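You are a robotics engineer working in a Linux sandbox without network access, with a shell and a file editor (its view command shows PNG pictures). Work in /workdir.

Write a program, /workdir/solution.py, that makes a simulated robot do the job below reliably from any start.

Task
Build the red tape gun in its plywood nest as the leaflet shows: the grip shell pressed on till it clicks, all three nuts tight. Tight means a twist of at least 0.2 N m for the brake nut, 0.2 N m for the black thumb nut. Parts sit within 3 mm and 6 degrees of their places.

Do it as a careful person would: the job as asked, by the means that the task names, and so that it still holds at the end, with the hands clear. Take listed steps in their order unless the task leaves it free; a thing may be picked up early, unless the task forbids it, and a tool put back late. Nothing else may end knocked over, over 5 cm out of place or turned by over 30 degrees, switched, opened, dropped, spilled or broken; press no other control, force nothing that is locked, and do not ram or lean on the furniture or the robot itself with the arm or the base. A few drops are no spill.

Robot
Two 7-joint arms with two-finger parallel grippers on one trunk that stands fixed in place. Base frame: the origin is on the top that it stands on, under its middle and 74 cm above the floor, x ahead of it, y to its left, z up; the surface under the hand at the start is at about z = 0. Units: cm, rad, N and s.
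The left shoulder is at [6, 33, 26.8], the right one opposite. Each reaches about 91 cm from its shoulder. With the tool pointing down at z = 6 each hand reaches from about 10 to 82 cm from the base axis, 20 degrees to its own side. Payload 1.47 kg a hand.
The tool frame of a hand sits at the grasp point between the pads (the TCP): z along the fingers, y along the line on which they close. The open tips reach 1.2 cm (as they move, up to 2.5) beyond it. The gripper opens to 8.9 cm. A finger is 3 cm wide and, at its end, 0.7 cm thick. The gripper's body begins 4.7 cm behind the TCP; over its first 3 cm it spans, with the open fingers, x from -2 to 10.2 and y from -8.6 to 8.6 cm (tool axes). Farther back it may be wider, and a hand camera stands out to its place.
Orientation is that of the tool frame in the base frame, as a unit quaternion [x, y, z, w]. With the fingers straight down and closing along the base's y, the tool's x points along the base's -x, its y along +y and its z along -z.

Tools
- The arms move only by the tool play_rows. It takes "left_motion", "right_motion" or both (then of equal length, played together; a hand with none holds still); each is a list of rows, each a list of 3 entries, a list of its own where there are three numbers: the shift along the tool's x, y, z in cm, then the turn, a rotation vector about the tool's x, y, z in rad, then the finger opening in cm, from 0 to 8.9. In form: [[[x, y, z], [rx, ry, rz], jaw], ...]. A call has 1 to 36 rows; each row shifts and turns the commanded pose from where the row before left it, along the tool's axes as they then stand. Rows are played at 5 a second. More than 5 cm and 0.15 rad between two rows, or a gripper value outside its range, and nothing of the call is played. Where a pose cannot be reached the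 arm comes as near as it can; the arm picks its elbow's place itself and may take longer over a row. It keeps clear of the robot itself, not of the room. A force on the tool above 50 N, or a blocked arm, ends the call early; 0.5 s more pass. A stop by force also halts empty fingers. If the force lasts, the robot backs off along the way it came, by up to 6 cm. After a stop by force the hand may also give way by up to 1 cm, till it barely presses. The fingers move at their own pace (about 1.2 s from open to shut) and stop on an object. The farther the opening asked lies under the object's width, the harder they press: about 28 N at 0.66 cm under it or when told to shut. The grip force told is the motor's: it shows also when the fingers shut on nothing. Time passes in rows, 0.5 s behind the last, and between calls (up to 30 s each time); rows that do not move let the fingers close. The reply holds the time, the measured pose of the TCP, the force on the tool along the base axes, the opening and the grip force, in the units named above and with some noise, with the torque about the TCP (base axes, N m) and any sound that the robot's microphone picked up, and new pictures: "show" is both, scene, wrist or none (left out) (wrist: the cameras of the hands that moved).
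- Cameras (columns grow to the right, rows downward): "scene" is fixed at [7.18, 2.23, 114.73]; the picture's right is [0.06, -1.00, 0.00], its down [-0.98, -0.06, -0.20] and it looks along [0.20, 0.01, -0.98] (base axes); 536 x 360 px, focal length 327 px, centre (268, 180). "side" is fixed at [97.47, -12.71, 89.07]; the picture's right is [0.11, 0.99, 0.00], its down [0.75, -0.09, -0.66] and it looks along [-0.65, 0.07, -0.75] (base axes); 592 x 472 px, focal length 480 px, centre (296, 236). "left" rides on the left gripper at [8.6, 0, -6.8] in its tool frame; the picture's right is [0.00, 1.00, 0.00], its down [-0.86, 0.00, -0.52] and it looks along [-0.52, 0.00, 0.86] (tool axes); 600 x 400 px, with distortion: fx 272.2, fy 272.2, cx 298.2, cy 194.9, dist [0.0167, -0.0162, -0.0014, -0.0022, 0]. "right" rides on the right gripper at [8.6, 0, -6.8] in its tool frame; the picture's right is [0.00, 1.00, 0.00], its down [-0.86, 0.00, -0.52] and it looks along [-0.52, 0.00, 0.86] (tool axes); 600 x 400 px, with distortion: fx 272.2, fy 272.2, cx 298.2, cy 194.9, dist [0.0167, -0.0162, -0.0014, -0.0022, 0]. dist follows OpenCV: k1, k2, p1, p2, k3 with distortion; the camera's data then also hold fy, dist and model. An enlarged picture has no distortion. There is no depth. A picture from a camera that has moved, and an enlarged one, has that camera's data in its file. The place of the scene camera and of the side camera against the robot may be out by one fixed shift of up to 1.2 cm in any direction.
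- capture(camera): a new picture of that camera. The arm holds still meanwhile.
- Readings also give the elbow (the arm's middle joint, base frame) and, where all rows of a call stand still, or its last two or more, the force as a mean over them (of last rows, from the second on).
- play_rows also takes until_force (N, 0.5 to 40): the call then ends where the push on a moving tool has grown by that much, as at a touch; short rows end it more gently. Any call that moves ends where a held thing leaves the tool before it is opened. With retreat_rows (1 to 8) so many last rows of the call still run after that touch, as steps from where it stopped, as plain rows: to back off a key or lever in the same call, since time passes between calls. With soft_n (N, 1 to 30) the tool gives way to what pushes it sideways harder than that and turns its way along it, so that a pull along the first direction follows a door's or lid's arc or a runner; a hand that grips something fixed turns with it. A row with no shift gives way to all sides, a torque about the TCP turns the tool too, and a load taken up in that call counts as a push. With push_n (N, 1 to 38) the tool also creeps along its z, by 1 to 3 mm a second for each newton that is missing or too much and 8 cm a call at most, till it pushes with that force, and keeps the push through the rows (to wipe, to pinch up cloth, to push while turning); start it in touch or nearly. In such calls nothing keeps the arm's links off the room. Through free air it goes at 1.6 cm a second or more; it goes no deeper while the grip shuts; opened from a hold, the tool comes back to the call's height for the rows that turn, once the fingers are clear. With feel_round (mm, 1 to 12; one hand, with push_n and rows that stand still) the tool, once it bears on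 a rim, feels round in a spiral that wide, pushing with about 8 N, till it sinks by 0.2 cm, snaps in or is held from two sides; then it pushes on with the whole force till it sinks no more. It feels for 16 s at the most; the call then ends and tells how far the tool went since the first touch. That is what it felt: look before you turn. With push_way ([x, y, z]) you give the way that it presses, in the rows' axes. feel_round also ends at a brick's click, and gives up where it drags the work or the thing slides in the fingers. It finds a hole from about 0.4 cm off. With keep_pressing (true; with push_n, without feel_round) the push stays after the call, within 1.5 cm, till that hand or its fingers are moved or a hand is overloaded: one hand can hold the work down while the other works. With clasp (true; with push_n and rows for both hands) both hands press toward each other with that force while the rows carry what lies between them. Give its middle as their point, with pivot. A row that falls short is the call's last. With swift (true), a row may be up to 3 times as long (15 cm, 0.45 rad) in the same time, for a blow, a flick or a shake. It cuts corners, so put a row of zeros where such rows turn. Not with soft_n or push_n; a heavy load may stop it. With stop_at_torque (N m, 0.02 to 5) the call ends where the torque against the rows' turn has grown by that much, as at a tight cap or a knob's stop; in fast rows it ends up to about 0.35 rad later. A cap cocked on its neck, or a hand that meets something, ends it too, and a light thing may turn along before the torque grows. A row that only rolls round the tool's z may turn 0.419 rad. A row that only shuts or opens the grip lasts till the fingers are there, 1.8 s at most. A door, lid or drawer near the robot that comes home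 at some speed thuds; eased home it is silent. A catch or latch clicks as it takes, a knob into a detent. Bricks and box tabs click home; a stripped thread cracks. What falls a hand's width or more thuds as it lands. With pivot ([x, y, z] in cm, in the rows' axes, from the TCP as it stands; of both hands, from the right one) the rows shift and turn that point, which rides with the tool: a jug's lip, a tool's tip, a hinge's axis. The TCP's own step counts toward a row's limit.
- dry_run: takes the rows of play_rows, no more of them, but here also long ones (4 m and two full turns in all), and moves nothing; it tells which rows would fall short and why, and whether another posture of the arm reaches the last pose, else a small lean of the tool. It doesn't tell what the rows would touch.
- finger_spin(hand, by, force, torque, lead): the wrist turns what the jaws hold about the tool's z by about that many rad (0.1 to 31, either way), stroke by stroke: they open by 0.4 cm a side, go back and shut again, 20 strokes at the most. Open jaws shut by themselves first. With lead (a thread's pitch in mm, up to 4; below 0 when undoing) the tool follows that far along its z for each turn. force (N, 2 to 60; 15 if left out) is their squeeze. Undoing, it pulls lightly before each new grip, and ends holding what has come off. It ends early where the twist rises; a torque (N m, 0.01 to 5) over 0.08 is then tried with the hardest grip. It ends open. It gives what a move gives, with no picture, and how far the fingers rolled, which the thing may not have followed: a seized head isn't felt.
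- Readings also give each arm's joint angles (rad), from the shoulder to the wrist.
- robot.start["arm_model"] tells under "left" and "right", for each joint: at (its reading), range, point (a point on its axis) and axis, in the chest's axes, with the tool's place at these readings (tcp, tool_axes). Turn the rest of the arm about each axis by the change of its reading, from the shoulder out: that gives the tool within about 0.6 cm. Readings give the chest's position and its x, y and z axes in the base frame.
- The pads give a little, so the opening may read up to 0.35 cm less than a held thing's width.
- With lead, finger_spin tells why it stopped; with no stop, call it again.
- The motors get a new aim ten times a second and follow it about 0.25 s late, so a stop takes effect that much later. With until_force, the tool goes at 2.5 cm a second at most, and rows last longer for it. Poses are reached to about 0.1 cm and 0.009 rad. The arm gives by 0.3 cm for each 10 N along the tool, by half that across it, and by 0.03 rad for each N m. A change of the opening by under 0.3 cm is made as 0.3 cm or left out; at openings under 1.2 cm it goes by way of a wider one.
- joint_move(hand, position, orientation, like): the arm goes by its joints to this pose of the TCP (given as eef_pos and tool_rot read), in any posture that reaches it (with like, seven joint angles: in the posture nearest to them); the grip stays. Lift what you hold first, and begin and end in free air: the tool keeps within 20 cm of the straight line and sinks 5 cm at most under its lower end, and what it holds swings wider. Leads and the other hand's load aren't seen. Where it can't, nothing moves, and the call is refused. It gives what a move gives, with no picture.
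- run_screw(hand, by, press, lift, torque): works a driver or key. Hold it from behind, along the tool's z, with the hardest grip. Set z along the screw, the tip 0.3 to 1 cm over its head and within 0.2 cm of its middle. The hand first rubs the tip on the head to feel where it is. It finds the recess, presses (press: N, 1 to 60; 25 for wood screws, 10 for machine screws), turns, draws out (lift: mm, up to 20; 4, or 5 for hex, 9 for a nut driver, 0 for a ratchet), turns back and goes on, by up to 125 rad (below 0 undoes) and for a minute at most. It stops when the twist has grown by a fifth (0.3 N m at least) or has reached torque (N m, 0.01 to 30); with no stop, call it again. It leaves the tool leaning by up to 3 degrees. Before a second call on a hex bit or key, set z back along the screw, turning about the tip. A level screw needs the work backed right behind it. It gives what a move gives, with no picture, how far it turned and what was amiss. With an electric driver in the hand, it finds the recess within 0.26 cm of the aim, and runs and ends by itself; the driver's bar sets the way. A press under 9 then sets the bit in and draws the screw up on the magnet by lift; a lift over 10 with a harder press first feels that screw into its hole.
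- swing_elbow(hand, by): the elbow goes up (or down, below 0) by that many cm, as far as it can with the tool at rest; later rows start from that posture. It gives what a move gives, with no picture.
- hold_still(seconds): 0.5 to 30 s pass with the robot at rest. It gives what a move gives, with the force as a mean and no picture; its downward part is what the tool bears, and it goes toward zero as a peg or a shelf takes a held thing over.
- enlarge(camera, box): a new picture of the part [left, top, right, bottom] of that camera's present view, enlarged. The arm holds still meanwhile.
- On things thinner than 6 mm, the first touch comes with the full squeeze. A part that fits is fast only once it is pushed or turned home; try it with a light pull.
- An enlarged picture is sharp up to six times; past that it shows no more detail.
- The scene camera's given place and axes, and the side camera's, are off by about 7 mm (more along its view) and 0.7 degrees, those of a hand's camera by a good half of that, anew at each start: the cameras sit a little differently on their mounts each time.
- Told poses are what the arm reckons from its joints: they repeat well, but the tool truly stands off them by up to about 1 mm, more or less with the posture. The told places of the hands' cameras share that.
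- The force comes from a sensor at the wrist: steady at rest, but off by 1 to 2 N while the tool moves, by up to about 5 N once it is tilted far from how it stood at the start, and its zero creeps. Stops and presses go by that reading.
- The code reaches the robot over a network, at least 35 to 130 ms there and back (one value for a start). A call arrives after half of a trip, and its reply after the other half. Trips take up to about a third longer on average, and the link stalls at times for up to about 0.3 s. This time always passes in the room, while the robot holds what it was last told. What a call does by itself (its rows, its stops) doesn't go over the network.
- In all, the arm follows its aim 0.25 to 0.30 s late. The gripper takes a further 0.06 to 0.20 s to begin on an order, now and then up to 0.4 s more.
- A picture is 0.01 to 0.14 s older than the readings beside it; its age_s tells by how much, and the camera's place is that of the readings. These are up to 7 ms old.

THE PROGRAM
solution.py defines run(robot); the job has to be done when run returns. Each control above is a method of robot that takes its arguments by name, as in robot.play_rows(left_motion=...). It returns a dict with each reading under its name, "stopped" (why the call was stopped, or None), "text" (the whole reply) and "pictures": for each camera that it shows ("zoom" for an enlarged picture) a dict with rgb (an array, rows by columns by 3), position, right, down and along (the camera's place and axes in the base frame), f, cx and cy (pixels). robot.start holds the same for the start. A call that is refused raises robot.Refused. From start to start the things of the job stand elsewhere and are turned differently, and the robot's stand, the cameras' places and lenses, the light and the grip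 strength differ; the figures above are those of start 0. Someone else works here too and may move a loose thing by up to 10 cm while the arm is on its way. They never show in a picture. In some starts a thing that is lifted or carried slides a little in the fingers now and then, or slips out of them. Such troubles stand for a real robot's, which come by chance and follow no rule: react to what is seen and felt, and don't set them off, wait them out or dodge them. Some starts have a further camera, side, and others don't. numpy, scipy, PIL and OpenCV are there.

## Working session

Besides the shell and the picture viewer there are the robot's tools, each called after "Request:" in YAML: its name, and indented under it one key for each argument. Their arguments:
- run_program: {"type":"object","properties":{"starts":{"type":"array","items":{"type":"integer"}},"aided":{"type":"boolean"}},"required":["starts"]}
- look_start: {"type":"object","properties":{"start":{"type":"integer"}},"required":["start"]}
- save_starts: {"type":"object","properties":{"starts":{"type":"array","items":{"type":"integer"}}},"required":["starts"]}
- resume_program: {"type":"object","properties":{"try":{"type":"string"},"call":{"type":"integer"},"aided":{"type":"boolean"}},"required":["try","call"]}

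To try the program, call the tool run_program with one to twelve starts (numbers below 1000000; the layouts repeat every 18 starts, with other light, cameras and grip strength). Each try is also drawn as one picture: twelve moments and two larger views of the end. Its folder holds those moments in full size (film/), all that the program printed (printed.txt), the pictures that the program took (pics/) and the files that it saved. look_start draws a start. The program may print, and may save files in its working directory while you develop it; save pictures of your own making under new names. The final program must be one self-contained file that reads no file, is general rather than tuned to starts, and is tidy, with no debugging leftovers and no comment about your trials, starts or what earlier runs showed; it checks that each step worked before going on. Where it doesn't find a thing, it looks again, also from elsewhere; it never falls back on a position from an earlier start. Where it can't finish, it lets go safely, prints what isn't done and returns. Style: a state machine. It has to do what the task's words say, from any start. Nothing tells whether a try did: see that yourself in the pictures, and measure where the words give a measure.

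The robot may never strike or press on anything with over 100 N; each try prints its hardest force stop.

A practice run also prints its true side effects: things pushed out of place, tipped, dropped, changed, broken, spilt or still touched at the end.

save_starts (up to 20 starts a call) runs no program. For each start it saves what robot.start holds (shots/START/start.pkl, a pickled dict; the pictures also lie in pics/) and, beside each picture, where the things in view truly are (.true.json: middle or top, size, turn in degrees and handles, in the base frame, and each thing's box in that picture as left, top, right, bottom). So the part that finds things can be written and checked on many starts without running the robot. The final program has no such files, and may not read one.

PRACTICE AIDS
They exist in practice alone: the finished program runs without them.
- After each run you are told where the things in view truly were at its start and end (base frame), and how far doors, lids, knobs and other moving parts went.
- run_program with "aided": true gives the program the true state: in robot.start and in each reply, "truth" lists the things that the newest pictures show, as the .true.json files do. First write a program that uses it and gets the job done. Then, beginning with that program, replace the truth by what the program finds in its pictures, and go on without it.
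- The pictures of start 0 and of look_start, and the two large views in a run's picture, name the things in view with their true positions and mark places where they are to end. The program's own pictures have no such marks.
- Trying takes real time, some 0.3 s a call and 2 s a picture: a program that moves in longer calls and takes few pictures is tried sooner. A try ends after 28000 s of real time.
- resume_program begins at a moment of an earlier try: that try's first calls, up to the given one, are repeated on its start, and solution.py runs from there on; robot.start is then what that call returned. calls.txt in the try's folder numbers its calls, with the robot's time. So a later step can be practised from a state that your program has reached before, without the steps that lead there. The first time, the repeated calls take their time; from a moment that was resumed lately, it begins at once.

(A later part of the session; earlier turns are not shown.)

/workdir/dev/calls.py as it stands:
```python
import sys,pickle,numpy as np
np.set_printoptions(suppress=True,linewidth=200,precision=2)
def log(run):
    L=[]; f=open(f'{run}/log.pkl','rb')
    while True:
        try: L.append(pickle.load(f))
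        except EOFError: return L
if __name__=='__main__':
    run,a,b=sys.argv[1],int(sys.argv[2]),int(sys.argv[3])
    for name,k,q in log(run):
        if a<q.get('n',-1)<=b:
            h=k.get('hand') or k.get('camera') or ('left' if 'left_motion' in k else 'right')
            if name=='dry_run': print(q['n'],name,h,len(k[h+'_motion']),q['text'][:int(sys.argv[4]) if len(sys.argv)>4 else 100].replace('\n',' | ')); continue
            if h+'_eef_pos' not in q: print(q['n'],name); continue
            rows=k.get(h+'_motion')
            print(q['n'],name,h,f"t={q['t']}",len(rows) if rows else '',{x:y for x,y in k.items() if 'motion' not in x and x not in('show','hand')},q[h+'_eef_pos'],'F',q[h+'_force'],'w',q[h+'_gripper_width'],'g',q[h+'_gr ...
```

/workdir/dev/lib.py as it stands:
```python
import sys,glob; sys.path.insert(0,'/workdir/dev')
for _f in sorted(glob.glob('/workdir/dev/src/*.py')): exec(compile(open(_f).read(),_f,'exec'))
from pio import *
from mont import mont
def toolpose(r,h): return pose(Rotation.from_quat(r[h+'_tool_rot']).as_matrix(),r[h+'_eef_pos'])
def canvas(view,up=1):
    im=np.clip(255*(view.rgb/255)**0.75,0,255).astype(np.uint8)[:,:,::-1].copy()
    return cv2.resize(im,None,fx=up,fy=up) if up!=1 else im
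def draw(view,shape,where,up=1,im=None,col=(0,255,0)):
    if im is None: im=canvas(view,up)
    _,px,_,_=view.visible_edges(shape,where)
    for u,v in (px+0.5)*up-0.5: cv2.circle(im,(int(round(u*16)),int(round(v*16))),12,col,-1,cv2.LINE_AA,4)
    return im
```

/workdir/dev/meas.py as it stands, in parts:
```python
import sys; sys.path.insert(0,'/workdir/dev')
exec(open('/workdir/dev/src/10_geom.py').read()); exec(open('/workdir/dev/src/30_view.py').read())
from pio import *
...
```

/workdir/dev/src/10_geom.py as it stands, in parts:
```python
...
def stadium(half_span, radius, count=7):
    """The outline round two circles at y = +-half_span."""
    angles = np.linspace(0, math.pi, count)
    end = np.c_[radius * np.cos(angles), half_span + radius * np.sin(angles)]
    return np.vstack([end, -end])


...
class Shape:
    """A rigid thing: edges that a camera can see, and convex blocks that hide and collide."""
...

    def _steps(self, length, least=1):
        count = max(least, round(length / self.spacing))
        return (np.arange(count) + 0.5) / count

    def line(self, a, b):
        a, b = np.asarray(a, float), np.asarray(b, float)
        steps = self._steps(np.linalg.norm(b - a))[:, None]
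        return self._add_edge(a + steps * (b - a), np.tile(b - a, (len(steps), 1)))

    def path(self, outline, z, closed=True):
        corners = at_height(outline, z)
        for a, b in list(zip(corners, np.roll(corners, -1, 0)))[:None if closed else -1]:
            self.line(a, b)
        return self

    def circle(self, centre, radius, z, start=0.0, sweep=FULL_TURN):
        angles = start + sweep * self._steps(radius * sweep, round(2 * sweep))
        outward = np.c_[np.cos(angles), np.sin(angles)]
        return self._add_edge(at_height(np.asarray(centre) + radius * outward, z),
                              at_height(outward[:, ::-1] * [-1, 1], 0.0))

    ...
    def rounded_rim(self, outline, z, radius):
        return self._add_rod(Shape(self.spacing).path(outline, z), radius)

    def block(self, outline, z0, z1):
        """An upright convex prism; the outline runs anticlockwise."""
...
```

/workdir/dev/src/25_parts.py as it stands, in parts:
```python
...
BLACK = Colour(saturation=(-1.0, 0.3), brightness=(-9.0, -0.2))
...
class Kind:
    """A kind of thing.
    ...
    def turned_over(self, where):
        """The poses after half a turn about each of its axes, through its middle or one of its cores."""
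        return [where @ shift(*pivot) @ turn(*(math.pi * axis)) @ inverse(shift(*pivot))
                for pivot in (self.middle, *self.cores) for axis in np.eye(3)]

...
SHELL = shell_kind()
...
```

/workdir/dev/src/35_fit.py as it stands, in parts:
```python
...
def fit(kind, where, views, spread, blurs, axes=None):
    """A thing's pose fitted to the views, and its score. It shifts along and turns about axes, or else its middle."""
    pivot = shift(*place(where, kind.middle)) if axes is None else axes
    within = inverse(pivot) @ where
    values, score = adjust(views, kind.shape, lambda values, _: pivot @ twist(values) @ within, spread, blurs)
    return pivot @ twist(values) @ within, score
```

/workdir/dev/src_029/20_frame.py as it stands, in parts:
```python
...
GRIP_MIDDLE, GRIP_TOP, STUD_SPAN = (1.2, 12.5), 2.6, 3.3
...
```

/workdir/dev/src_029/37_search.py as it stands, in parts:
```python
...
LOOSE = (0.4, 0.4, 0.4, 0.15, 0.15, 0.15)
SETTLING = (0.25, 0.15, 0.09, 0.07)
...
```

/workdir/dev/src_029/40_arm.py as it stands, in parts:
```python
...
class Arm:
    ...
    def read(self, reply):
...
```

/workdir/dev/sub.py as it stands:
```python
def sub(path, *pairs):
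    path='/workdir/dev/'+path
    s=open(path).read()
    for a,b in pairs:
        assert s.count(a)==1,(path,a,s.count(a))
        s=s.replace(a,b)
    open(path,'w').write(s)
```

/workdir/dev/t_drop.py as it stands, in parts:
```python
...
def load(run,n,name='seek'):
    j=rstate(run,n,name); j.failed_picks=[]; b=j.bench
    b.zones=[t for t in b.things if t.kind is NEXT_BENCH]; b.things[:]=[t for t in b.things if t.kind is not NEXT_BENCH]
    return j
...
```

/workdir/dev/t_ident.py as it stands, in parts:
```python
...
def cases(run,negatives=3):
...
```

```bash
cd /workdir; sed -n 300,560p dev/src/70_job.py
```

```text
    def put_aside(self):
        """Leave the part on a free spot; false if there is no way."""
        arm = self.arm
        self.sight_load()
        for landing in self.landings_aside():
            tool = backed_off(landing.where @ inverse(arm.hold), landing.drop)
            if self.bench.travel(arm, shift(z=1.5) @ tool, [tool]):
                arm.follow([shift(z=-0.1) @ tool], step=0.2, until_force=3.0)
                self.release()
                self.part.where = landing.where
                return True
        return False

    def set_down(self):
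        """Put the part down, to take it anew."""
        if not self.put_aside():
            raise Trouble(f"there is no free spot for the {self.part.kind.name}")
        return self.approach if lean(self.part.where) < 0.01 and not self.troubles else self.seek

    # ---- putting a part on

    def carry(self):
        arm = self.arm
        for landing in self.seatings(arm, self.pick)[:6]:
            tool = landing.where @ inverse(arm.hold)
            hover = shift(z=self.step.entry + 2.0 - self.step.height) @ tool
            if self.bench.travel(arm, hover, [shift(z=landing.drop) @ tool]):
                self.landing = Landing(inverse(self.frame.where) @ landing.where, landing.drop)
                return self.align
        return self.set_down

    def align(self):
        """Bring the part just above its pin, by pictures of both: the frame has play in its pocket."""
        arm, entry = self.arm, self.step.entry
        for gaps in ((1.2, 0.7), (0.3,)):
            close, is_seen = self.sight_load()
            if not is_seen:
                raise Trouble(f"the {self.part.kind.name} does not show as it should in the hand")
            self.finder.follow_frame([close, self.bench.view(arm, self.frame.corners)])
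            for gap in gaps:
                arm.move([shift(z=entry + gap - self.seat[2, 3]) @ self.seat @ inverse(arm.hold)])
        return self.engage

    def sink(self, underside, step, force):
        """Move the part straight toward this height till it meets something; gives the height reached."""
        arm = self.arm
        arm.follow([shift(z=underside - (arm.aim @ arm.hold)[2, 3]) @ arm.aim], step=step, until_force=force)
        self.check_grip()
        return self.part.where[2, 3]

    def engage(self):
        step = self.step
        if self.sink(max(step.height, step.entry - 0.7), 0.15, 3.5) > step.entry - 0.3:
            self.arm.feel_for_hole(3.0)
        self.sight_load()
        if self.part.where[2, 3] > step.entry - 0.3 or lean(self.part.where) > 0.15:
            raise Trouble(f"the {step.kind.name} did not go on")
        return self.lower

    def lower(self):
        """Take the part down as far as the fingers can go; it may catch where a thread ends."""
        step = self.step
        goal = step.height + (THREAD_LENGTH if step.pitch else self.landing.drop)
        for attempt in range(4):
            reached = self.sink(goal, 0.3, 5.0)
            if reached < goal + (0.6 if step.is_fastened else 0.3):
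                return self.let_go
            if attempt < 2:
                self.sink(min(step.entry - 0.3, reached + 0.3), 0.3, 5.0)
            elif attempt == 2:
                self.arm.feel_for_hole(1.5 if reached < step.entry - SAFELY_ON else 4.0)
        if reached > step.entry - SAFELY_ON:
            raise Trouble(f"the {step.kind.name} does not go down")
        return self.let_go

    def let_go(self):
        self.is_placed = True
        self.release()
        return self.inspect

    # ---- checking a part, and making it fast

    def sight_placed(self):
        """Find the part at any height on its pin, from two sides or more; false if it is not there."""
        part, step, seat = self.part, self.step, self.seat
        part.where, toward = seat, heading(self.arm.tool)
        points = np.vstack([around(part, 1.2), part.corners + (step.entry - step.height) * UP])
        views = []
        for sides in ((0.0, 1.6), (-1.6, 0.8)):
            looks = (self.bench.look(self.arm, points, 8.0 + np.ptp(points[:, 2]) / 2, toward + side, 0.66)
                     for side in sides)
            views += filter(None, looks)
            trials = [(0.0, None)]
            for above in np.arange(0.0, step.entry - step.height + 0.1, 0.45):
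                where, score = fit(part.kind, shift(z=above) @ seat, views, ON_PIN, (0.4, 0.3, 0.2, 0.1, 0.05, 0.03))
                if np.linalg.norm((where - seat)[:2, 3]) < 0.5 and where[2, 3] > seat[2, 3] - 0.3:
                    trials.append((score * (0.9 if above else 1.0), where))
            score, where = max(trials, key=lambda trial: trial[0])
            if score > 0.45 * part.kind.clarity:
                part.where = where
                return True
        return False

    def inspect(self):
        step = self.step
        if not self.sight_placed() and not self.is_fast:
            return self.seek
        is_home = self.part.where[2, 3] < self.seat[2, 3] + 0.25 and lean(self.part.where) < 0.08
        if is_home and self.is_fast == step.is_fastened:
            return self.next_part
        self.remedies += 1
        if self.remedies > MOST_REMEDIES and self.is_fast:
            self.doubts.append(f"the {step.kind.name} is fast, but seems to sit too high")
            return self.next_part
        if step.pitch:
            return self.give_up if self.remedies > MOST_REMEDIES else self.loosen if self.is_fast else self.tighten
        if self.remedies > MOST_REMEDIES:
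            self.remedies = 0
            return self.approach
        return self.snap if step.kind is SHELL else self.nudge

    def go_above(self, tools, opening):
        """Take the hand above the handiest of these poses; gives that pose."""
        bench, arm = self.bench, self.arm
        arm.jaw = opening
        tools = [tool for tool in tools if is_likely_in_reach(arm, tool)]
        for tool in sorted(tools, key=lambda tool: strain(bench, arm, tool, opening, (self.part,)))[:4]:
            above = self.step.entry + 1.5 + fingertip(opening) - tool[2, 3]
            if bench.travel(arm, shift(z=max(2.5, above)) @ tool, [tool]):
                return tool
        raise Trouble(f"the hand found no way to the {self.part.kind.name}")

    def touch_top(self, along, force):
        """Bring the fingertips down on the part, along from its grip, till they push with this force."""
        part, step = self.part, self.step
        spot = part.kind.grips[0].axes[:2, 3] + (along, 0.0)
        top = place(part.where, (*spot, 2 * part.kind.middle[2])) + fingertip(step.straddle) * UP
        ways = [heading(self.seat @ grip.axes) for grip in part.kind.grips if grip.exact]
        tool = self.go_above([pointing_down(top, way) for way in ways], step.straddle)
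        self.arm.follow([shift(z=self.seat[2, 3] - part.where[2, 3] - 0.2) @ tool], step=0.25, until_force=force)

    def nudge(self):
        self.touch_top(0.0, NUDGE_FORCE)
        self.arm.rise(HOVER)
        return self.inspect

    def snap(self):
        """Press on the shell ever harder till it clicks: in its middle, or else over one of its studs."""
        arm = self.arm
        self.touch_top((0.0, STUD_SPAN, -STUD_SPAN)[self.remedies - 1], 5.0)
        arm.heard = "" if self.is_fast else arm.heard
        for _ in range(14):
            if "snap" in arm.heard or arm.force[2] > SNAP_FORCE:
                break
            deeper = min(0.3, 0.035 * (SNAP_FORCE + 1.5 - arm.force[2]))
            arm.play([shift(*(0.01 * arm.force[:2]), -deeper) @ arm.aim] * 3)
        self.is_fast = self.is_fast or "snap" in arm.heard
        arm.rise(HOVER)
        return self.inspect

    def straddle_nut(self):
        """Set the open fingers round the nut on its thread; gives the tool's pose."""
        grip = self.part.kind.grips[0]
        tcp = place(self.part.where, grasp_of(grip)[:3, 3]) + 0.15 * UP
        tool = self.go_above([pointing_down(tcp, way) for way in np.arange(12) * FULL_TURN / 12], grip.width + 1.2)
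        self.arm.follow([tool], step=0.4, until_force=5.0)
        if distance(self.arm.tool, tool) > 0.4:
            raise Trouble(f"the fingers met something on their way to the {self.part.kind.name}")
        return tool

    def spin_nut(self, by, force, torque):
        """Turn the nut on; gives whether the twist has reached the torque."""
        reply = self.robot.finger_spin(hand=self.arm.hand, by=by, force=force, torque=torque, lead=self.step.pitch)
        return "rose to the torque" in (self.arm.read(reply)["stopped"] or "")

    def tighten(self):
        """Run the nut down till it is snug, then give it a last stroke with a hard grip."""
        arm = self.arm
        tool = self.straddle_nut()
        lowest = tool[2, 3] + self.seat[2, 3] - self.part.where[2, 3] + 0.2
        for _ in range(5):
            self.is_fast = self.spin_nut(20.0, 20.0, SNUG_TORQUE)
            arm.move([pointing_down((*tool[:2, 3], max(lowest, arm.tool[2, 3])), heading(arm.tool))])
            if self.is_fast:
                self.spin_nut(3.0, 50.0, FULL_TORQUE)
                break
        arm.rise(HOVER)
        return self.inspect

    def loosen(self):
        """Back off a nut that got tight before it was home, so that it can start afresh."""
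        self.straddle_nut()
        self.is_fast = False
        self.arm.read(self.robot.finger_spin(hand=self.arm.hand, by=-12.0, force=40.0, lead=-self.step.pitch))
        self.arm.set_jaw(self.arm.jaw)
        self.arm.rise(HOVER)
        return self.inspect

    def next_part(self):
        self.finder.loose.remove(self.part)
        self.part.where = self.seat
        self.done += 1
        return self.choose_part

    # ---- troubles, and the end

    def after_trouble(self, state, trouble):
        print(f"Trouble in {state.__name__}: {trouble}")
        self.troubles += 1
        if state in (self.give_up, self.finish):
            return self.finish if state == self.give_up else self.report
        if self.troubles > MOST_TROUBLES:
            return self.give_up
        return self.recover if self.is_stocked else state

    def recover(self):
        """Lift the hand clear, and go on from what it holds."""
        arm = self.bench.working
        if arm.load and not self.is_gripping():
            arm.load.where, arm.load = shift(z=-arm.load.corners[:, 2].min()) @ arm.load.where, None
        if not arm.load:
            arm.set_jaw(max(arm.jaw, self.pick.opening if self.pick else 0.0))
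        arm.follow([arm.raised(np.clip(CRUISE_HEIGHT - arm.tool[2, 3], 0.0, HOVER))], step=1.5)
        self.bench.step_out(arm)
        if arm.load:
            return self.carry if self.troubles % 2 else self.set_down
        return self.inspect if self.is_placed else self.seek

    def give_up(self):
        """Put down what is held, where it does no harm."""
        arm = self.bench.working
        if arm and arm.load:
            arm.follow([shift(z=HOVER) @ arm.tool], step=1.0)
            if not (self.is_gripping() and self.put_aside()):
                arm.follow([shift(z=-arm.load.corners[:, 2].min()) @ arm.tool], step=0.5, until_force=4.0)
                self.release()
        return self.finish

    def finish(self):
        for arm in self.bench.arms:
            self.bench.park(arm)
        return self.report

    def report(self):
        missing = [step.kind.name for step in STEPS[self.done:]]
        print(f"Not done, still to fit: {', '.join(missing)}." if missing else "The tape gun is built.")
        for doubt in self.doubts:
            print(f"In doubt: {doubt}.")


def run(robot):
    job = Job(robot)
    state = job.start
    while state:
        try:
            state = state()
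        except (Trouble, robot.Refused) as trouble:
            state = job.after_trouble(state, trouble)
```

```bash
cd /workdir; cat dev/rv.py; cat dev/t_hand.py; cat dev/t_shell2.py | head -50; python - <<'E'
import pickle
c=pickle.load(open('dev/shellcases.pkl','rb'))
print(len(c)); print([(a,b,d) for a,b,_,d in c])
E
```

```text
exec(open('/workdir/dev/lib.py').read())
import pickle,io
SLEEVE,SLEEVE2=SLEEVES; THUMB_NUT,THUMB_NUT2=THUMB_NUTS
np.set_printoptions(suppress=True,linewidth=200,precision=3)
def rviews(run):
    D=[]; f=open(f'{run}/views.pkl','rb')
    while True:
        try: D.append(pickle.load(f))
        except EOFError: break
    files=sorted(glob.glob(f'{run}/pics/*_zoom.png'),key=lambda f:int(os.path.basename(f).split('_')[0]))
    files=files[len(files)-len(D):]
    for d,fn in zip(D,files): d['file']=fn
    return D
def rview(D,no,things=None,width=8.9):
    d=dict(D[no]); d['rgb']=cv2.imread(d['file'])[:,:,::-1].copy()
    return View(d,d['camera'],Thing(gripper(round(d.get('width',width),1),False),d['tool']),things or [])
class U(pickle.Unpickler):
    def persistent_load(s,p): return None if p[0]=='robot' else globals()[p[1]] if p[0]=='g' else np.zeros(p[1],np.uint8)
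def rstate(run,n,name='*'):
    j=U(open(glob.glob(f'{run}/st_{n:04d}_{name}.pkl')[0],'rb')).load()[0]
    for a in j.bench.arms: a.__dict__.setdefault('ways_back',[]); a.__dict__.setdefault('wind_offset',WIND_OFFSET); a.__dict__.setdefault('is_flipped',False)
    j.finder.__dict__.setdefault('leaflet',next((t for t in j.bench.things if t.kind is LEAFLET),None))
    for pair in (SLEEVES,THUMB_NUTS):
        T=[t for t in j.bench.things if t.kind is pair[0]]
        if len(T)==2:
            T.sort(key=lambda t:(t in j.finder.loose,t is not j.part)); T[1].kind=pair[1]
    return j
"""in-hand fits against the truth"""
exec(open('/workdir/dev/rv.py').read())
from calls import log as rlog
E={}
for run in sys.argv[1:]:
  D=rviews(run); L={q['n']:q for _,k,q in rlog(run) if 'n' in q}
  for f in sorted(glob.glob(run+'/st_*_align.pkl')):
    n=int(f.split('st_')[1][:4]); j=rstate(run,n,'align'); ids=[d['no'] for d in D if d['state']==n][:1]
    if not ids or n not in L: continue
    arm,part=j.arm,j.part; view=rview(D,ids[0],j.bench.things)
    T=[t for t in L[n].get('truth') or [] if part.kind.name in t['name'] and np.linalg.norm(t['centre']-part.centre)<2]
    if not T: continue
    expected=arm.tool@j.pick.hold
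    pads = pointing_down((expected @ j.pick.grip.axes)[:3, 3], heading(arm.tool))
    where, score = fit(part.kind, expected, [view], IN_HAND, (0.12, 0.07, 0.04, 0.025), pads)
    slid, better = fit(part.kind, expected, [view], SLID_IN_HAND, (0.4, 0.25, 0.12, 0.07, 0.04, 0.025), pads)
    acc=better>score+0.08; w=slid if acc else where
    err=lambda w:(place(w,part.kind.middle)-T[0]['centre'])@arm.tool[:3,:3]
    E.setdefault(part.kind.name,[]).append(np.r_[err(expected),err(w),max(score,better)/part.kind.clarity])
    if abs(err(w)[0])>0.17: print(run[5:],n,part.kind.name,f'{score:.2f} {better:.2f}',acc,err(where).round(2),err(slid).round(2),f'tilt {T[0]["tilt"]} {math.degrees(lean(where)):.0f} {math.degrees(lean(slid)):.0f}')
for k,e in E.items(): e=np.array(e); print(k.ljust(16),len(e),'mean',e.mean(0).round(2),'sd',e.std(0).round(2)[:6],'maxx',np.abs(e[:,[0,3]]-np.median(e[:,[0,3]],0)).max(0).round(2))
src=open('/workdir/dev/t_shell.py').read().split('def kind(p)')[0]; exec(src)
def kind(span,r,rho,top,paths):
    st=lambda rr,c=13: stadium(span,rr,c)[::-1,::-1]
    s=Shape(0.25).rounded_rim(st(r-rho),top-rho,rho)
    for rr,z in paths: s.path(st(rr),z)
    s.block(st(r-0.04,7),0.05,top-rho).block(st(r-rho,7),top-rho,top-0.04)
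    return Kind('s',s)
for tag,k in [('old',SHELL)]+[(p,kind(*p)) for p in ((4.15,1.7,.4,1.78,((1.7,0),(1.7,.75))),(4.15,1.7,.4,1.78,((1.7,0),)),(4.15,1.7,.4,1.78,((1.7,0),(1.7,.75),(1.7,1.25))),(4.15,1.7,.4,1.8,((1.7,0),(1.7,.85))),(4.15,1.7,.5,1.8,((1.7,0),(1.7,.8))),(4.125,1.7,.4,1.8,((1.7,-.1),(1.7,.8))),(4.2,1.7,.4,1.75,((1.7,0),(1.7,.8))))]:
    S=[];Dd=[];Dt=[]
    for name,w,views in cases:
        w2,s=fit(k,w,views,(0.2,0.2,0.01,0.002,0.002,0.03),(0.15,0.08,0.05,0.03)); S.append(s)
        if name=='align':
            T=views[0].hand.where
            w3,s=fit(k,w,views,SLID_IN_HAND,(0.4, 0.25, 0.12, 0.07, 0.04, 0.025),T); Dd.append((place(w3,k.middle)-place(w,k.middle))@T[:3,:3]); Dt.append((place(w2,k.middle)-place(w,k.middle))@T[:3,:3])
    print(tag,'score %.3f min %.2f'%(np.mean(S),min(S)),'loose',np.mean(Dd,0).round(2),np.std(Dd,0).round(2),'tight',np.mean(Dt,0).round(2),np.std(Dt,0).round(2))
33
[('runs/025_start10', 60, 0), ('runs/025_start10', 68, 0), ('runs/025_start2', 91, 179), ('runs/025_start2', 100, 180), ('runs/025_start2', 110, 0), ('runs/025_start2', 118, 10), ('runs/025_start4', 72, 73), ('runs/025_start5', 69, 0), ('runs/026_start0', 42, 0), ('runs/026_start0', 50, 180), ('runs/026_start11', 66, 180), ('runs/026_start11', 76, 0), ('runs/026_start11', 84, 0), ('runs/026_start11', 92, 0), ('runs/026_start12', 120, 0), ('runs/026_start12', 128, 90), ('runs/026_start15', 57, 13), ('runs/026_start15', 65, 0), ('runs/026_start15', 73, 0), ('runs/028_start20', 60, 0), ('runs/028_start22', 69, 180), ('runs/028_start22', 78, 0), ('runs/028_start23', 72, 0), ('runs/028_start26', 54, 153), ('runs/029_start18', 62, 0), ('runs/029_start28', 68, 0), ('runs/029_start29', 54, 0), ('runs/029_start44', 45, 90), ('runs/029_start44', 54, 90), ('runs/029_start44',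 63, 90), ('runs/029_start44', 72, 90), ('runs/029_start44', 81, 0), ('runs/029_start44', 89, 0)]
```

```bash
cd /workdir; cat dev/src/40_arm.py dev/src/50_bench.py
```

```text
# ---------------------------------------------------------------- the arms

OPEN = 8.9
CAMERA_MOUNT = shift(8.66, 0.0, -6.77) @ turn(y=-0.5436) @ turn(z=math.pi / 2)
ROWS_PER_CALL = 36
WIND_OFFSET = 0.25
SHOULDER_HEIGHT, UPPER_ARM, FOREARM, WRIST_OFFSET, WRIST_SPAN = 26.8, 29.8, 35.1, 7.6, 24.5
FOREARM_CRANK, LEAST_BEND = 0.22, 0.25


class Trouble(Exception):
    """Something did not go as planned; the text says what."""


def fingertip(opening):
    """How far the tips reach beyond the TCP."""
    return float(np.interp(opening, (0.0, 2.6, 3.6, 5.0, 7.0, OPEN), (2.5, 2.52, 2.46, 2.31, 1.89, 1.23)))


@functools.lru_cache(maxsize=None)
def gripper(opening, with_camera=True):
    """The gripper at this opening, in the tool's axes."""
    tip, half, shape = fingertip(opening), opening / 2, Shape()
    finger = ((1.5, 0.0, 0.7, 4.0, 0.0), (0.9, 0.7, 1.25, 4.0, 0.85), (1.5, 0.1, 1.5, 5.2, 3.8),
              (1.1, 0.5, 4.15, 10.0, 5.2))
    for side, (wide, inner, outer, back, front) in itertools.product((-1, 1), finger):
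        outline = rectangle(-wide, wide, *sorted((side * (half + inner), side * (half + outer))))
        shape.block(outline, tip - back, tip - front)
    shape.block(rectangle(-2.4, 2.4, -5.0, 5.0), -8.0, -4.4)
    if with_camera:
        shape.block(rectangle(2.0, 11.5, -2.3, 2.3), -12.0, -5.6).block(rectangle(-5.6, 4.0, -5.0, 5.0), -17.0, -7.8)
    return Kind("gripper", shape)


def pointing_down(position, toward):
    """The tool pose with the fingers straight down and the camera on the side of the heading toward."""
    return shift(*position) @ turn(z=toward) @ turn(x=math.pi)


def backed_off(tool, by):
    """The tool's pose drawn up as steeply as the pads can slide off what lies between them."""
    return shift(*(by * unit(UP - tool[2, 1] * tool[:3, 1]))) @ tool


class Arm:
    """One arm with its gripper and its camera."""

    def __init__(self, robot, hand):
        self.robot, self.hand = robot, hand
        self.side = 1 if hand == "left" else -1
        self.shoulder = np.array([6.0, 33.0 * self.side])
        self.lens = robot.start["pictures"][hand]
        self.mount = CAMERA_MOUNT
        self.calibrated = False
        self.jaw = OPEN
        self.load, self.hold = None, None
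        self.heard, self.ways_back = "", []
        self.read(robot.start)

    def read(self, reply):
        rotation = Rotation.from_quat(reply[f"{self.hand}_tool_rot"]).as_matrix()
        self.tool = self.aim = pose(rotation, reply[f"{self.hand}_eef_pos"])
        self.heard += str(reply.get("heard", ""))
        self.width = reply[f"{self.hand}_gripper_width"]
        self.force = np.array(reply[f"{self.hand}_force"])
        *_, roll, bend, self.wrist_joint = reply[f"{self.hand}_joint angles"]
        self.is_flipped = abs(roll) > math.pi / 2 and bend < 0.0
        self.wind_offset = WIND_OFFSET + math.pi * self.is_flipped
        self.elbow_height = reply[f"{self.hand}_elbow"][2]
        if self.load:
            self.load.where = self.tool @ self.hold
        return reply

    @property
    def down(self):
        """The way down in the tool's axes."""
        return (-self.tool[2, :3]).tolist()

    def polar(self, tool):
        """A pose as radius and bearing from the shoulder, height, and the angle of the last joint."""
        x, y = tool[:2, 3] - self.shoulder
        bearing = math.atan2(y, x)
        wind = wrap(self.side * (heading(tool) - bearing) + self.wind_offset)
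        return np.array([math.hypot(x, y), bearing, tool[2, 3], wind])

    def discomfort(self, tool):
        """How far a pose has the wrist from where it suits the arm: 0 there, and 1 at about the limit of its reach."""
        wrist = place(tool, (0.0, 0.0, -WRIST_SPAN))
        span = np.linalg.norm(wrist - (*self.shoulder, SHOULDER_HEIGHT))
        from_other = np.linalg.norm(wrist[:2] - self.shoulder * [1, -1])
        return max(0.0, (25.0 - span) / 5.0, (span - 64.0) / 7.0, (22.0 - from_other) / 3.5)

    def bend(self, tool):
        """About the angle of the sixth joint: where that goes through zero, the wrist may flip over."""
        wrist = place(tool, (0.0, 0.0, -WRIST_SPAN)) - (*self.shoulder, SHOULDER_HEIGHT)
        slope = math.atan2(tool[2, 2], tool[:2, 2] @ unit(wrist[:2]))
        out, up = np.linalg.norm(wrist[:2]) + WRIST_OFFSET * math.sin(slope), wrist[2] - WRIST_OFFSET * math.cos(slope)
        span = max(FOREARM - UPPER_ARM, math.hypot(out, up))
        cosine = (FOREARM ** 2 + span ** 2 - UPPER_ARM ** 2) / (2 * FOREARM * span)
        return math.atan2(up, out) - math.acos(min(1.0, cosine)) - FOREARM_CRANK - slope

    def eased(self, tool):
        """The pose with only as much of its tilt as leaves the wrist bent."""
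        tools = [blend(tool, pointing_down(tool[:3, 3], heading(tool)), share) for share in np.linspace(0, 1, 6)]
        return next((tool for tool in tools if self.bend(tool) > LEAST_BEND), tools[-1])

    def arc(self, target, height, inside=None):
        """Waypoints up to height, round the shoulder (by way of the radius inside) and down to target."""
        start, end = self.polar(self.tool), self.polar(target)
        start[3] = self.wrist_joint + wrap(start[3] - self.wrist_joint)
        start[2], end[2] = max(start[2], height), max(end[2], height)
        tilts = [turn(z=-heading(tool)) @ pose(tool[:3, :3]) for tool in (self.tool, target)]
        count = math.ceil(max(1.0, abs(end[1] - start[1]) / 0.3, abs(end[3] - start[3]) / 0.8, 5 * bool(inside)))
        waypoints = []
        for share in np.linspace(0, 1, count + 1):
            radius, bearing, z, wind = start + share * (end - start)
            if inside and 0 < share < 1:
                radius = inside
            position = self.shoulder + radius * np.array([math.cos(bearing), math.sin(bearing)])
            yaw = bearing + self.side * (wind - self.wind_offset)
            waypoints.append(shift(*position, z) @ turn(z=yaw) @ blend(*tilts, share))
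        return [waypoints[0], *map(self.eased, waypoints), waypoints[-1], target]

    def rows(self, poses):
        return [[place(inverse(a), b[:3, 3]).tolist(), rotation_between(a, b).tolist(), self.jaw]
                for a, b in zip([self.aim] + poses, poses)]

    def reaches(self, waypoints):
        """Whether a dry run, in rows as fine as one call takes, gets through the waypoints."""
        paths = (in_steps([self.aim] + waypoints, 4.5 * scale, 0.14 * scale) for scale in (1.0, 1.5, 2.2, 3.3, 5.0))
        poses = next((path for path in paths if len(path) <= ROWS_PER_CALL), waypoints)
        try:
            reply = self.robot.dry_run(**{f"{self.hand}_motion": self.rows(poses)})
        except self.robot.Refused:
            return False
        return not any("fall short" in key for key in reply)

    def play(self, poses, **options):
        """One row to each pose; gives why the call ended early, if it did.

        Rows are relative to the arm's aim, which is not told. It is kept here, and drawn toward the measured
        pose while nothing pushes the hand off it.
        """
        rows = {f"{self.hand}_motion": self.rows(poses)}
        reply = self.read(self.robot.play_rows(**rows, show="none", **options))
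        stopped = reply["stopped"] or next((f"{key}: {reply[key]}" for key in reply if "out of reach" in key), None)
        if not stopped and np.linalg.norm(self.force) > 3.0:
            self.aim = poses[-1]
        elif not stopped and distance(self.tool, poses[-1]) < 0.2:
            self.aim = blend(poses[-1], self.tool, 0.3)
        return stopped

    def follow(self, waypoints, step=4.0, **options):
        """Move through the waypoints by at most step a row; gives why the move ended early, if it did."""
        poses = in_steps([self.aim] + waypoints, step, 0.14)
        poses += poses[-1:]
        for first in range(0, len(poses), ROWS_PER_CALL):
            stopped = self.play(poses[first:first + ROWS_PER_CALL], **options)
            if stopped:
                return stopped
        return None

    def move(self, waypoints, step=4.0):
        """Follow waypoints on which nothing is expected to be in the way."""
        stopped = self.follow(waypoints, step)
        if stopped:
            raise Trouble(f"the {self.hand} arm was stopped on its way: {stopped}")

    def feel_for_hole(self, width):
        """Press the held part down lightly and feel round, width (mm) wide, till it sinks."""
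        self.play([self.aim] * 2, push_n=5.0, feel_round=width, push_way=self.down)
        self.aim = self.tool

    def draw(self, move):
        """Make a move on the level while the tips press down lightly."""
        self.follow([move @ self.tool], step=0.4, push_n=4.0, push_way=self.down, until_force=15.0)
        self.aim = self.tool

    def raised(self, height):
        """The tool's pose drawn up; with a load straight up, which does not pull on a pin."""
        return shift(z=height) @ self.tool if self.load else backed_off(self.tool, height)

    def rise(self, height):
        self.move([self.raised(height)], step=1.5)

    def raise_elbow(self):
        if self.elbow_height < 54.0:
            self.read(self.robot.swing_elbow(hand=self.hand, by=56.0 - self.elbow_height))

    def unflip(self, tool):
        """Go to a pose in free air by the joints, which sets the wrist right."""
        _, bearing, _, _ = self.polar(tool)
        like = [-self.side * bearing, -0.15, 0.0, 1.8, 0.0, 1.5, wrap(self.side * (heading(tool) - bearing))]
        orientation = Rotation.from_matrix(tool[:3, :3]).as_quat().tolist()
        self.read(self.robot.joint_move(hand=self.hand, position=tool[:3, 3].tolist(), orientation=orientation,
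                                        like=like))

    def set_jaw(self, opening):
        self.jaw = float(np.clip(opening, 0.0, OPEN))
        self.play([self.aim] * 2)

    def picture(self, points):
        """An enlarged picture that takes in the points."""
        local = place(inverse(self.tool @ self.mount), points)
        pixels = [self.lens["cx"], self.lens["cy"]] + self.lens["f"] * local[:, :2] / np.maximum(local[:, 2:], 1.0)
        size = np.array(self.lens["rgb"].shape[1::-1], float)
        low, high = np.clip(pixels.min(0), 0, size), np.clip(pixels.max(0), 0, size)
        half = size / 2 * np.clip(((high - low) / size).max(), 1 / 6, 0.999)
        middle = np.clip((low + high) / 2, half, size - half)
        box = np.r_[middle - half, middle + half]
        return self.robot.enlarge(camera=self.hand, box=box.tolist())["pictures"]["zoom"]


# ---------------------------------------------------------------- the bench: known things, and moves among them

CRUISE_HEIGHT, HIGH_HEIGHT, CARRY_CLEARANCE = 18.0, 36.0, SPINDLE_TOP + 1.5
FOREARM_RADIUS, FOOT_RADIUS = 5.5, 6.4
RESTS = ((44.0, 1.2, HIGH_HEIGHT), (44.0, 0.9, HIGH_HEIGHT), (36.0, 0.6, HIGH_HEIGHT), (46.0, 1.2, 22.0))


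def robot_stand():
    """The camera pole and the feet of the arms."""
    pole = Kind("pole", Shape(1.0).block(ring((0, 0), 5.3), 0.0, 6.0).block(ring((0, 0), 2.3, 8), 6.0, 60.0))
    foot = Kind("arm foot", Shape(1.0).block(ring((0, 0), FOOT_RADIUS), 0.0, 30.0))
    return [Thing(pole, pose()), Thing(foot, shift(6.0, 33.0)), Thing(foot, shift(6.0, -33.0))]


class Bench:
    def __init__(self, robot):
        self.robot, self.arms = robot, [Arm(robot, hand) for hand in ("left", "right")]
        self.stand = robot_stand()
        self.things, self.zones = list(self.stand), []
        self.working = None

    @property
    def obstacles(self):
        return self.things + self.zones

    @contextlib.contextmanager
    def without(self, thing):
        """Leave a thing out of account for a while."""
        self.things.remove(thing)
        try:
            yield
        finally:
            self.things.append(thing)

    def clearance(self, mover, skip=()):
        """No more than the least gap between a thing and the others."""
        least, back = math.inf, inverse(mover.where)
        for thing in self.obstacles:
            apart = np.linalg.norm(thing.centre - mover.centre) - thing.kind.radius - mover.kind.radius
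            if thing not in skip and apart < 2.0:
                relative, own, other = back @ thing.where, mover.kind.shape, thing.kind.shape
                least = min(least, own.gap(place(relative, other.skin)).min(),
                            other.gap(place(inverse(relative), own.corners)).min())
        return least

    def room(self, arm, tool, opening, skip=()):
        """The least gap between the things and the hand or the forearm, with the tool at this pose."""
        inward = unit(np.r_[arm.shoulder - tool[:2, 3], 0.0])
        wrist = place(tool, (0.0, 0.0, -WRIST_SPAN))
        joints = np.array([place(tool, (0.0, 0.0, -19.0))] + [wrist + span * inward for span in (0, 7, 14)])
        forearm = min((thing.kind.shape.gap(place(inverse(thing.where), joints)).min()
                       for thing in self.obstacles if thing not in self.stand), default=math.inf)
        hand = Thing(gripper(round(opening, 1)), tool)
        return min(forearm - FOREARM_RADIUS, hand.corners[:, 2].min(), self.clearance(hand, (arm.load, *skip)))

    def is_free(self, arm, waypoints):
        for tool in in_steps(waypoints, 3.0, 0.3):
            if self.room(arm, tool, arm.jaw) < 1.0:
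                return False
            if arm.load and self.clearance(Thing(arm.load.kind, tool @ arm.hold), (arm.load,)) < 0.8:
                return False
        return True

    def route(self, arm, target, then=()):
        """Waypoints to target that keep clear of everything and from where the poses then are in reach."""
        ways = [(CRUISE_HEIGHT, None), (CRUISE_HEIGHT, 30.0), (CRUISE_HEIGHT, 42.0), (HIGH_HEIGHT, None)]
        if arm.load:
            ways.insert(0, (CARRY_CLEARANCE + arm.tool[2, 3] - arm.load.corners[:, 2].min(), None))
        for height, inside in ways:
            waypoints = arm.arc(target, height, inside)
            if self.is_free(arm, waypoints[:-1]) and arm.reaches(waypoints + list(then)):
                return waypoints
        return None

    def travel(self, arm, target, then=()):
        """Go to target if there is a way, and from there to the poses then."""
        self.call_on(arm)
        if arm.is_flipped and not arm.load:
            with contextlib.suppress(Trouble, self.robot.Refused):
                self.park(arm)
        waypoints = self.route(arm, target, then) or self.step_out(arm) and self.route(arm, target, then)
        if not waypoints:
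            return False
        arm.ways_back = [*arm.ways_back[-3:], waypoints[-2::-1]]
        stopped = arm.follow(waypoints, step=3.0 if arm.load else 4.5)
        if stopped and "out of reach" not in stopped:
            raise Trouble(f"the {arm.hand} arm was stopped on its way: {stopped}")
        if stopped:
            self.step_out(arm)
        return not stopped

    def park(self, arm):
        """Take an arm high up and out to its own side, if need be by first going back the way it came."""
        for radius, bearing, height in RESTS:
            bearing *= arm.side
            position = arm.shoulder + radius * np.array([math.cos(bearing), math.sin(bearing)])
            rest = pointing_down((*position, height), bearing - 1.6 * arm.side)
            waypoints = self.route(arm, rest)
            if waypoints and not arm.follow(waypoints, step=4.5):
                arm.ways_back = []
                if arm.is_flipped:
                    arm.unflip(shift(z=HIGH_HEIGHT - height) @ rest)
                return arm.raise_elbow()
        if not arm.ways_back:
            raise Trouble(f"the {arm.hand} arm found no way to its rest")
        arm.follow([shift(z=max(0.0, CRUISE_HEIGHT - tool[2, 3])) @ tool for tool in arm.ways_back.pop()])
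        return self.park(arm)

    def step_out(self, arm):
        """Take a hand that is close to one of the shoulders away from it, on the level; gives whether it moved."""
        for foot in self.stand[1:]:
            away = (arm.tool[:3, 3] - foot.centre) * [1, 1, 0]
            tool = shift(*(6.0 * unit(away))) @ arm.tool
            if np.linalg.norm(away) < 23.0 and self.is_free(arm, [arm.tool, tool]):
                return not arm.follow([tool], step=1.5)
        return False

    def call_on(self, arm):
        """Make room for an arm to work."""
        if self.working is not arm:
            self.park(next(other for other in self.arms if other is not arm))
            self.working = arm

    def by_nearness(self, *points):
        """The arms, the one first that has the points in easier reach."""
        def effort(arm):
            radii = [np.linalg.norm(point[:2] - arm.shoulder) for point in points]
            return max(max(radius - 45.0, 2 * (30.0 - radius)) for radius in radii) - 6.0 * (arm is self.working)
        return sorted(self.arms, key=effort)

    def view(self, arm, points):
        """A view of the points from where the arm is."""
        hand = Thing(gripper(round(arm.width, 1), with_camera=False), arm.tool)
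        return View(arm.picture(points), arm.tool @ arm.mount, hand, self.things)

    def look(self, arm, points, height, toward, best_slant=0.38):
        """A view of the points from about the heading toward, with the TCP height above them, or None."""
        middle, options = points.mean(0), []
        marks = np.vstack([points, middle]) + 2.5 * UP
        others = [thing for thing in self.things if thing.kind.radius > 12.0 and thing.kind is not FRAME]
        for slant, aside in itertools.product((0.38, 0.52, 0.66), np.arange(-6, 6) * FULL_TURN / 12):
            way = np.array([math.cos(toward + aside), math.sin(toward + aside), 0.0])
            offset = (height - arm.mount[2, 3]) * math.tan(slant) - arm.mount[0, 3]
            tool = pointing_down(middle + height * UP + offset * way, toward + aside)
            radius, bearing, _, wind = arm.polar(tool)
            hidden = 1.0 - in_sight(marks, place(tool, arm.mount[:3, 3]), others).mean()
            is_crowded = np.linalg.norm(tool[:2, 3] - arm.shoulder * [1, -1]) < 20.0
            if 14.0 < radius < 76.0 and abs(bearing) < 2.1 and abs(wind) < 2.9 and not is_crowded:
                stretch = max(0.0, 24.0 - radius, radius - 66.0) / 5
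                options.append((abs(aside) + 3 * abs(slant - best_slant) + 3 * hidden + stretch, tool))
        options = (tool for _, tool in sorted(options, key=lambda option: option[0])
                   if self.room(arm, tool, arm.jaw) > 1.5)
        for tool in itertools.islice(options, 5):
            if self.travel(arm, tool):
                return self.view(arm, points)
        return None

    def look_with_either(self, points, height, toward, best_slant=0.38):
        for arm in self.by_nearness(points.mean(0)):
            view = self.look(arm, points, height, toward, best_slant)
            if view:
                return [view]
        return []

    def free_spots(self, arms, area, radius, near):
        """Spots on the table: first those with ample room for this radius, the handiest for all these arms first."""
        xs, ys = (np.arange(low, high, 3.0) for low, high in zip(*area))
        spots = np.array([(x, y, 0.5) for x in xs for y in ys])
        gaps = np.min([thing.kind.shape.gap(place(inverse(thing.where), spots)) for thing in self.obstacles], axis=0)
        costs = np.max([np.abs(np.linalg.norm(spots[:, :2] - arm.shoulder, axis=1) - 42.0) for arm in arms], axis=0)
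        costs += 0.3 * np.linalg.norm(spots - near, axis=1) - 2.0 * np.minimum(gaps, radius + 7.0)
        costs += 8.0 * np.maximum(0.0, radius + 2.0 - gaps)
        return [spots[index] * [1, 1, 0] for index in np.argsort(costs) if gaps[index] > 3.0]
```

```bash
cd /workdir; cat > /tmp/t_flip.py <<'E'
import sys; sys.path.insert(0,'/workdir/dev')
src=open('/workdir/dev/t_ident.py').read().split("if __name__")[0]; exec(src)
C=pickle.load(open('/workdir/dev/shellcases.pkl','rb'))
data=[]
for run in sorted({c[0] for c in C}):
    want={c[1]:c for c in C if c[0]==run}
    for j,kind,middle,views,t,old,v in cases(run):
        if v in want and kind is SHELL:
            for w in views: w.things=list(w.things)
            data.append((run,v,want[v][2],want[v][3],views))
def make(ribs,holes,ribsp):
    rim, foot, body, crown = (stadium(4.125, *more)[::-1, ::-1] for more in ((1.3, 13), (1.7, 13), (1.66,), (1.3,)))
    shape = Shape(0.25).rounded_rim(rim, 1.4, 0.4).path(foot, 0.0).block(body, 0.03, 1.4).block(crown, 1.4, 1.76)
    shape.spacing=holes
    shape.circle((STUD_SPAN, 0), 0.4, 0.0).circle((-STUD_SPAN, 0), 0.4, 0.0)
    shape.spacing=ribsp
    if ribs:
        for x in np.arange(-5,6)*0.8:
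            for s in (-0.125,0.125): shape.line((x+s,-0.9,1.8),(x+s,0.9,1.8))
    return Kind('s',shape,BLACK,math.pi)
for p in ((0,0.25,1),(1,0.1,0.9),(1,0.06,0.6),(1,0.06,0.9)):
    k=make(*p); out=[]
    for run,v,w,tilt,views in data:
        for view in views: view.things=[t for t in view.things if t.kind is not SHELL]
        w1,s1=fit(k,w,views,LOOSE,SETTLING)
        s2=max(fit(k,o,views,LOOSE,SETTLING)[1] for o in k.turned_over(w)[:2])
        out.append((tilt,s1,s1-s2))
    o=np.array(out)
    for lo,hi in ((0,20),(20,160),(160,181)):
        m=(o[:,0]>=lo)&(o[:,0]<hi); print(p,(lo,hi),m.sum(),'score',o[m,1].mean().round(2),o[m,1].min().round(2),'margin',np.sort(o[m,2]).round(2)[:8],o[m,2].mean().round(2),flush=True)
E
time python /tmp/t_flip.py
```

```text
(0, 0.25, 1) (0, 20) 21 score 0.7 0.57 margin [0.08 0.08 0.09 0.09 0.09 0.11 0.11 0.11] 0.13
(0, 0.25, 1) (20, 160) 7 score 0.71 0.63 margin [-0.05  0.16  0.18  0.19  0.22  0.24  0.25] 0.17
(0, 0.25, 1) (160, 181) 5 score 0.7 0.66 margin [0.04 0.05 0.07 0.07 0.07] 0.06
(1, 0.1, 0.9) (0, 20) 21 score 0.69 0.53 margin [0.08 0.12 0.13 0.14 0.15 0.15 0.16 0.17] 0.17
(1, 0.1, 0.9) (20, 160) 7 score 0.68 0.6 margin [0.12 0.14 0.21 0.21 0.23 0.24 0.27] 0.2
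(1, 0.1, 0.9) (160, 181) 5 score 0.68 0.64 margin [0.17 0.19 0.19 0.19 0.19] 0.18
(1, 0.06, 0.6) (0, 20) 21 score 0.69 0.52 margin [0.12 0.17 0.18 0.18 0.19 0.22 0.22 0.22] 0.24
(1, 0.06, 0.6) (20, 160) 7 score 0.66 0.59 margin [0.17 0.18 0.22 0.24 0.26 0.27 0.28] 0.23
(1, 0.06, 0.6) (160, 181) 5 score 0.67 0.62 margin [0.18 0.22 0.22 0.22 0.23] 0.21
(1, 0.06, 0.9) (0, 20) 21 score 0.69 0.53 margin [0.14 0.19 0.19 0.2  0.22 0.22 0.22 0.23] 0.24
(1, 0.06, 0.9) (20, 160) 7 score 0.67 0.6 margin [0.12 0.21 0.22 0.23 0.27 0.28 0.28] 0.23
(1, 0.06, 0.9) (160, 181) 5 score 0.67 0.62 margin [0.14 0.17 0.17 0.17 0.18] 0.17
real	0m49.482s
user	0m47.191s
sys	0m1.338s
```

```bash
cd /workdir/dev; cp -r src src_030; PYTHONPATH=. python - <<'E'
from sub import sub
sub('src/10_geom.py',('''    def _steps(self, length, least=1):''','''    def spaced(self, spacing):
        """The edges from here on get their points this far apart: the closer, the more they count."""
        self.spacing = spacing
        return self

    def _steps(self, length, least=1):'''))
sub('src/25_parts.py',('''    shape.circle((STUD_SPAN, 0), 0.4, 0.0).circle((-STUD_SPAN, 0), 0.4, 0.0)
''','''    shape.spaced(0.06).circle((STUD_SPAN, 0), 0.4, 0.0).circle((-STUD_SPAN, 0), 0.4, 0.0).spaced(0.6)
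    for rib, side in itertools.product(np.arange(-5, 6) * 0.8, (-0.125, 0.125)):
        shape.line((rib + side, -0.9, 1.8), (rib + side, 0.9, 1.8))
'''))
E
cd /workdir; cat dev/t_cand.py; (time python dev/t_hand.py runs/029_start* runs/028_start2[23] runs/024_start*) 2>&1 | tail -30
```

```text
"""re-run candidates on the recorded area views of seeks. args: runs..."""
exec(open('/workdir/dev/t_ident.py').read().split("if __name__")[0])
if os.environ.get('FLOOR'): FLOOR=float(os.environ['FLOOR'])
for run in sys.argv[1:]:
    states,eps=episodes(run); D=rviews(run); L=rlog(run); seen=set()
    for si,(n,st) in enumerate(states[:-1]):
        if st!='seek': continue
        j=rstate(run,n,st); part=j.part
        if not part: continue
        kind=part.kind; T=[t for t in truths(L,n,states[si+1][0]) if t['name'].endswith(kind.name)]
        known=[x.centre for x in j.bench.things if x is not part and x.kind.name==kind.name]
        T=[t for t in T if all(np.linalg.norm(c-t['centre'])>0.8 for c in known)]
        if not T: continue
        t=T[-1]; key=(kind.name,tuple(np.round(np.array(t['centre'])/2)))
        if key in seen or np.abs(part.centre-t['centre']).max()>15: continue
        if os.environ.get('HARD') and t['centre'][2]<1.9 and t['tilt']>3: continue
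        seen.add(key); j.bench.things.remove(part)
        views=[rview(D,i,j.bench.things) for i in [d['no'] for d in D if d['state']==n][:3]]
        t0=time.time(); out=[]
        for s,w in j.finder.candidates(kind,views,(part.centre[:2]-15,part.centre[:2]+15),True):
            e=np.linalg.norm(place(w,kind.middle)-t['centre']); out.append(f'{s:.2f}@{e:.1f}')
            if e<1.5: out.append('HIT'); break
        print(run[5:],n,kind.name,t['centre'],t['tilt'],' '.join(out),f'{time.time()-t0:.0f}s',flush=True)
029_start18 165 grip shell 0.37 0.38 False [-0.19  0.05  0.02] [-0.18  0.05  0.02] tilt 0 0 1
029_start18 178 grip shell 0.26 0.28 False [ 0.26 -0.02 -0.37] [ 0.18 -0.   -0.25] tilt 3 1 2
029_start18 432 side plate 0.53 0.54 False [-0.21  0.08  0.01] [-0.21  0.08  0.01] tilt 0 0 0
029_start28 205 grip shell 0.22 0.24 False [ 0.33 -0.03 -0.32] [ 0.26  0.   -0.16] tilt 2 1 1
029_start29 442 black thumb nut 0.56 0.56 False [-0.2  -0.05  0.16] [-0.19 -0.05  0.16] tilt 0 1 2
024_start7 633 brake spring 0.38 0.36 False [ 0.38  0.   -0.06] [ 0.38  0.   -0.01] tilt 8 0 3
grip shell       14 mean [ 0.01  0.   -0.08  0.02  0.   -0.05  0.85] sd [0.13 0.06 0.13 0.14 0.06 0.14] maxx [0.3  0.37]
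tape wiper       9 mean [ 0.04 -0.06  0.02  0.03 -0.06  0.05  0.85] sd [0.06 0.1  0.12 0.05 0.1  0.06] maxx [0.1  0.09]
tape guide       9 mean [-0.01 -0.05  0.05 -0.01 -0.06  0.04  1.02] sd [0.05 0.1  0.06 0.06 0.12 0.06] maxx [0.11 0.11]
rubber roller    9 mean [-0.02  0.02  0.03 -0.03  0.01  0.04  1.  ] sd [0.05 0.06 0.05 0.04 0.08 0.06] maxx [0.13 0.1 ]
spacer sleeve    18 mean [-0.02  0.01  0.02 -0.02  0.    0.03  0.93] sd [0.06 0.03 0.07 0.06 0.06 0.07] maxx [0.11 0.15]
side plate       9 mean [-0.03  0.01  0.05 -0.05 -0.    0.06  0.93] sd [0.07 0.08 0.06 0.08 0.05 0.05] maxx [0.18 0.17]
black thumb nut  19 mean [-0.   -0.    0.02 -0.03 -0.    0.04  0.89] sd [0.06 0.06 0.05 0.06 0.08 0.06] maxx [0.2  0.17]
brake pad        9 mean [-0.04 -0.01  0.04 -0.03 -0.    0.04  1.03] sd [0.05 0.04 0.08 0.05 0.06 0.06] maxx [0.09 0.1 ]
tape hub         9 mean [-0.01  0.   -0.01 -0.02  0.01  0.01  0.93] sd [0.03 0.06 0.07 0.04 0.06 0.08] maxx [0.05 0.08]
tape roll        9 mean [ 0.01  0.01  0.01 -0.05 -0.02  0.02  0.97] sd [0.05 0.06 0.05 0.06 0.06 0.04] maxx [0.1 0.1]
brake spring     9 mean [ 0.06 -0.   -0.    0.02 -0.01  0.01  0.73] sd [0.12 0.04 0.05 0.13 0.06 0.05] maxx [0.36 0.39]
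brass washer     8 mean [-0.02  0.01  0.01 -0.05  0.01  0.01  1.08] sd [0.04 0.02 0.04 0.03 0.04 0.04] maxx [0.1  0.07]
brake nut        8 mean [-0.02  0.02  0.   -0.04  0.02  0.03  0.97] sd [0.06 0.04 0.04 0.06 0.06 0.04] maxx [0.09 0.07]

real	0m11.854s
user	0m11.485s
sys	0m0.242s
```

```bash
cd /workdir; export PYTHONPATH=dev; (python /tmp/t_ident_shell.py runs/025_start* runs/026_start* > /tmp/i1.txt 2>&1 &  python /tmp/t_ident_shell.py runs/028_start* runs/029_start* runs/024_start13 > /tmp/i2.txt 2>&1; wait); cat /tmp/i1.txt /tmp/i2.txt | cut -c1-170
```

```text
Traceback (most recent call last):
  File "/tmp/t_ident_shell.py", line 2, in <module>
    exec(open('/workdir/dev/rv.py').read())
    ~~~~^^^^^^^^^^^^^^^^^^^^^^^^^^^^^^^^^^^
  File "<string>", line 1, in <module>
  File "<string>", line 2, in <module>
  File "/workdir/dev/src/10_geom.py", line 7, in <module>
    import cv2
ModuleNotFoundError: No module named 'cv2'
Traceback (most recent call last):
  File "/tmp/t_ident_shell.py", line 2, in <module>
    exec(open('/workdir/dev/rv.py').read())
    ~~~~^^^^^^^^^^^^^^^^^^^^^^^^^^^^^^^^^^^
  File "<string>", line 1, in <module>
  File "<string>", line 2, in <module>
  File "/workdir/dev/src/10_geom.py", line 7, in <module>
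    import cv2
ModuleNotFoundError: No module named 'cv2'
```

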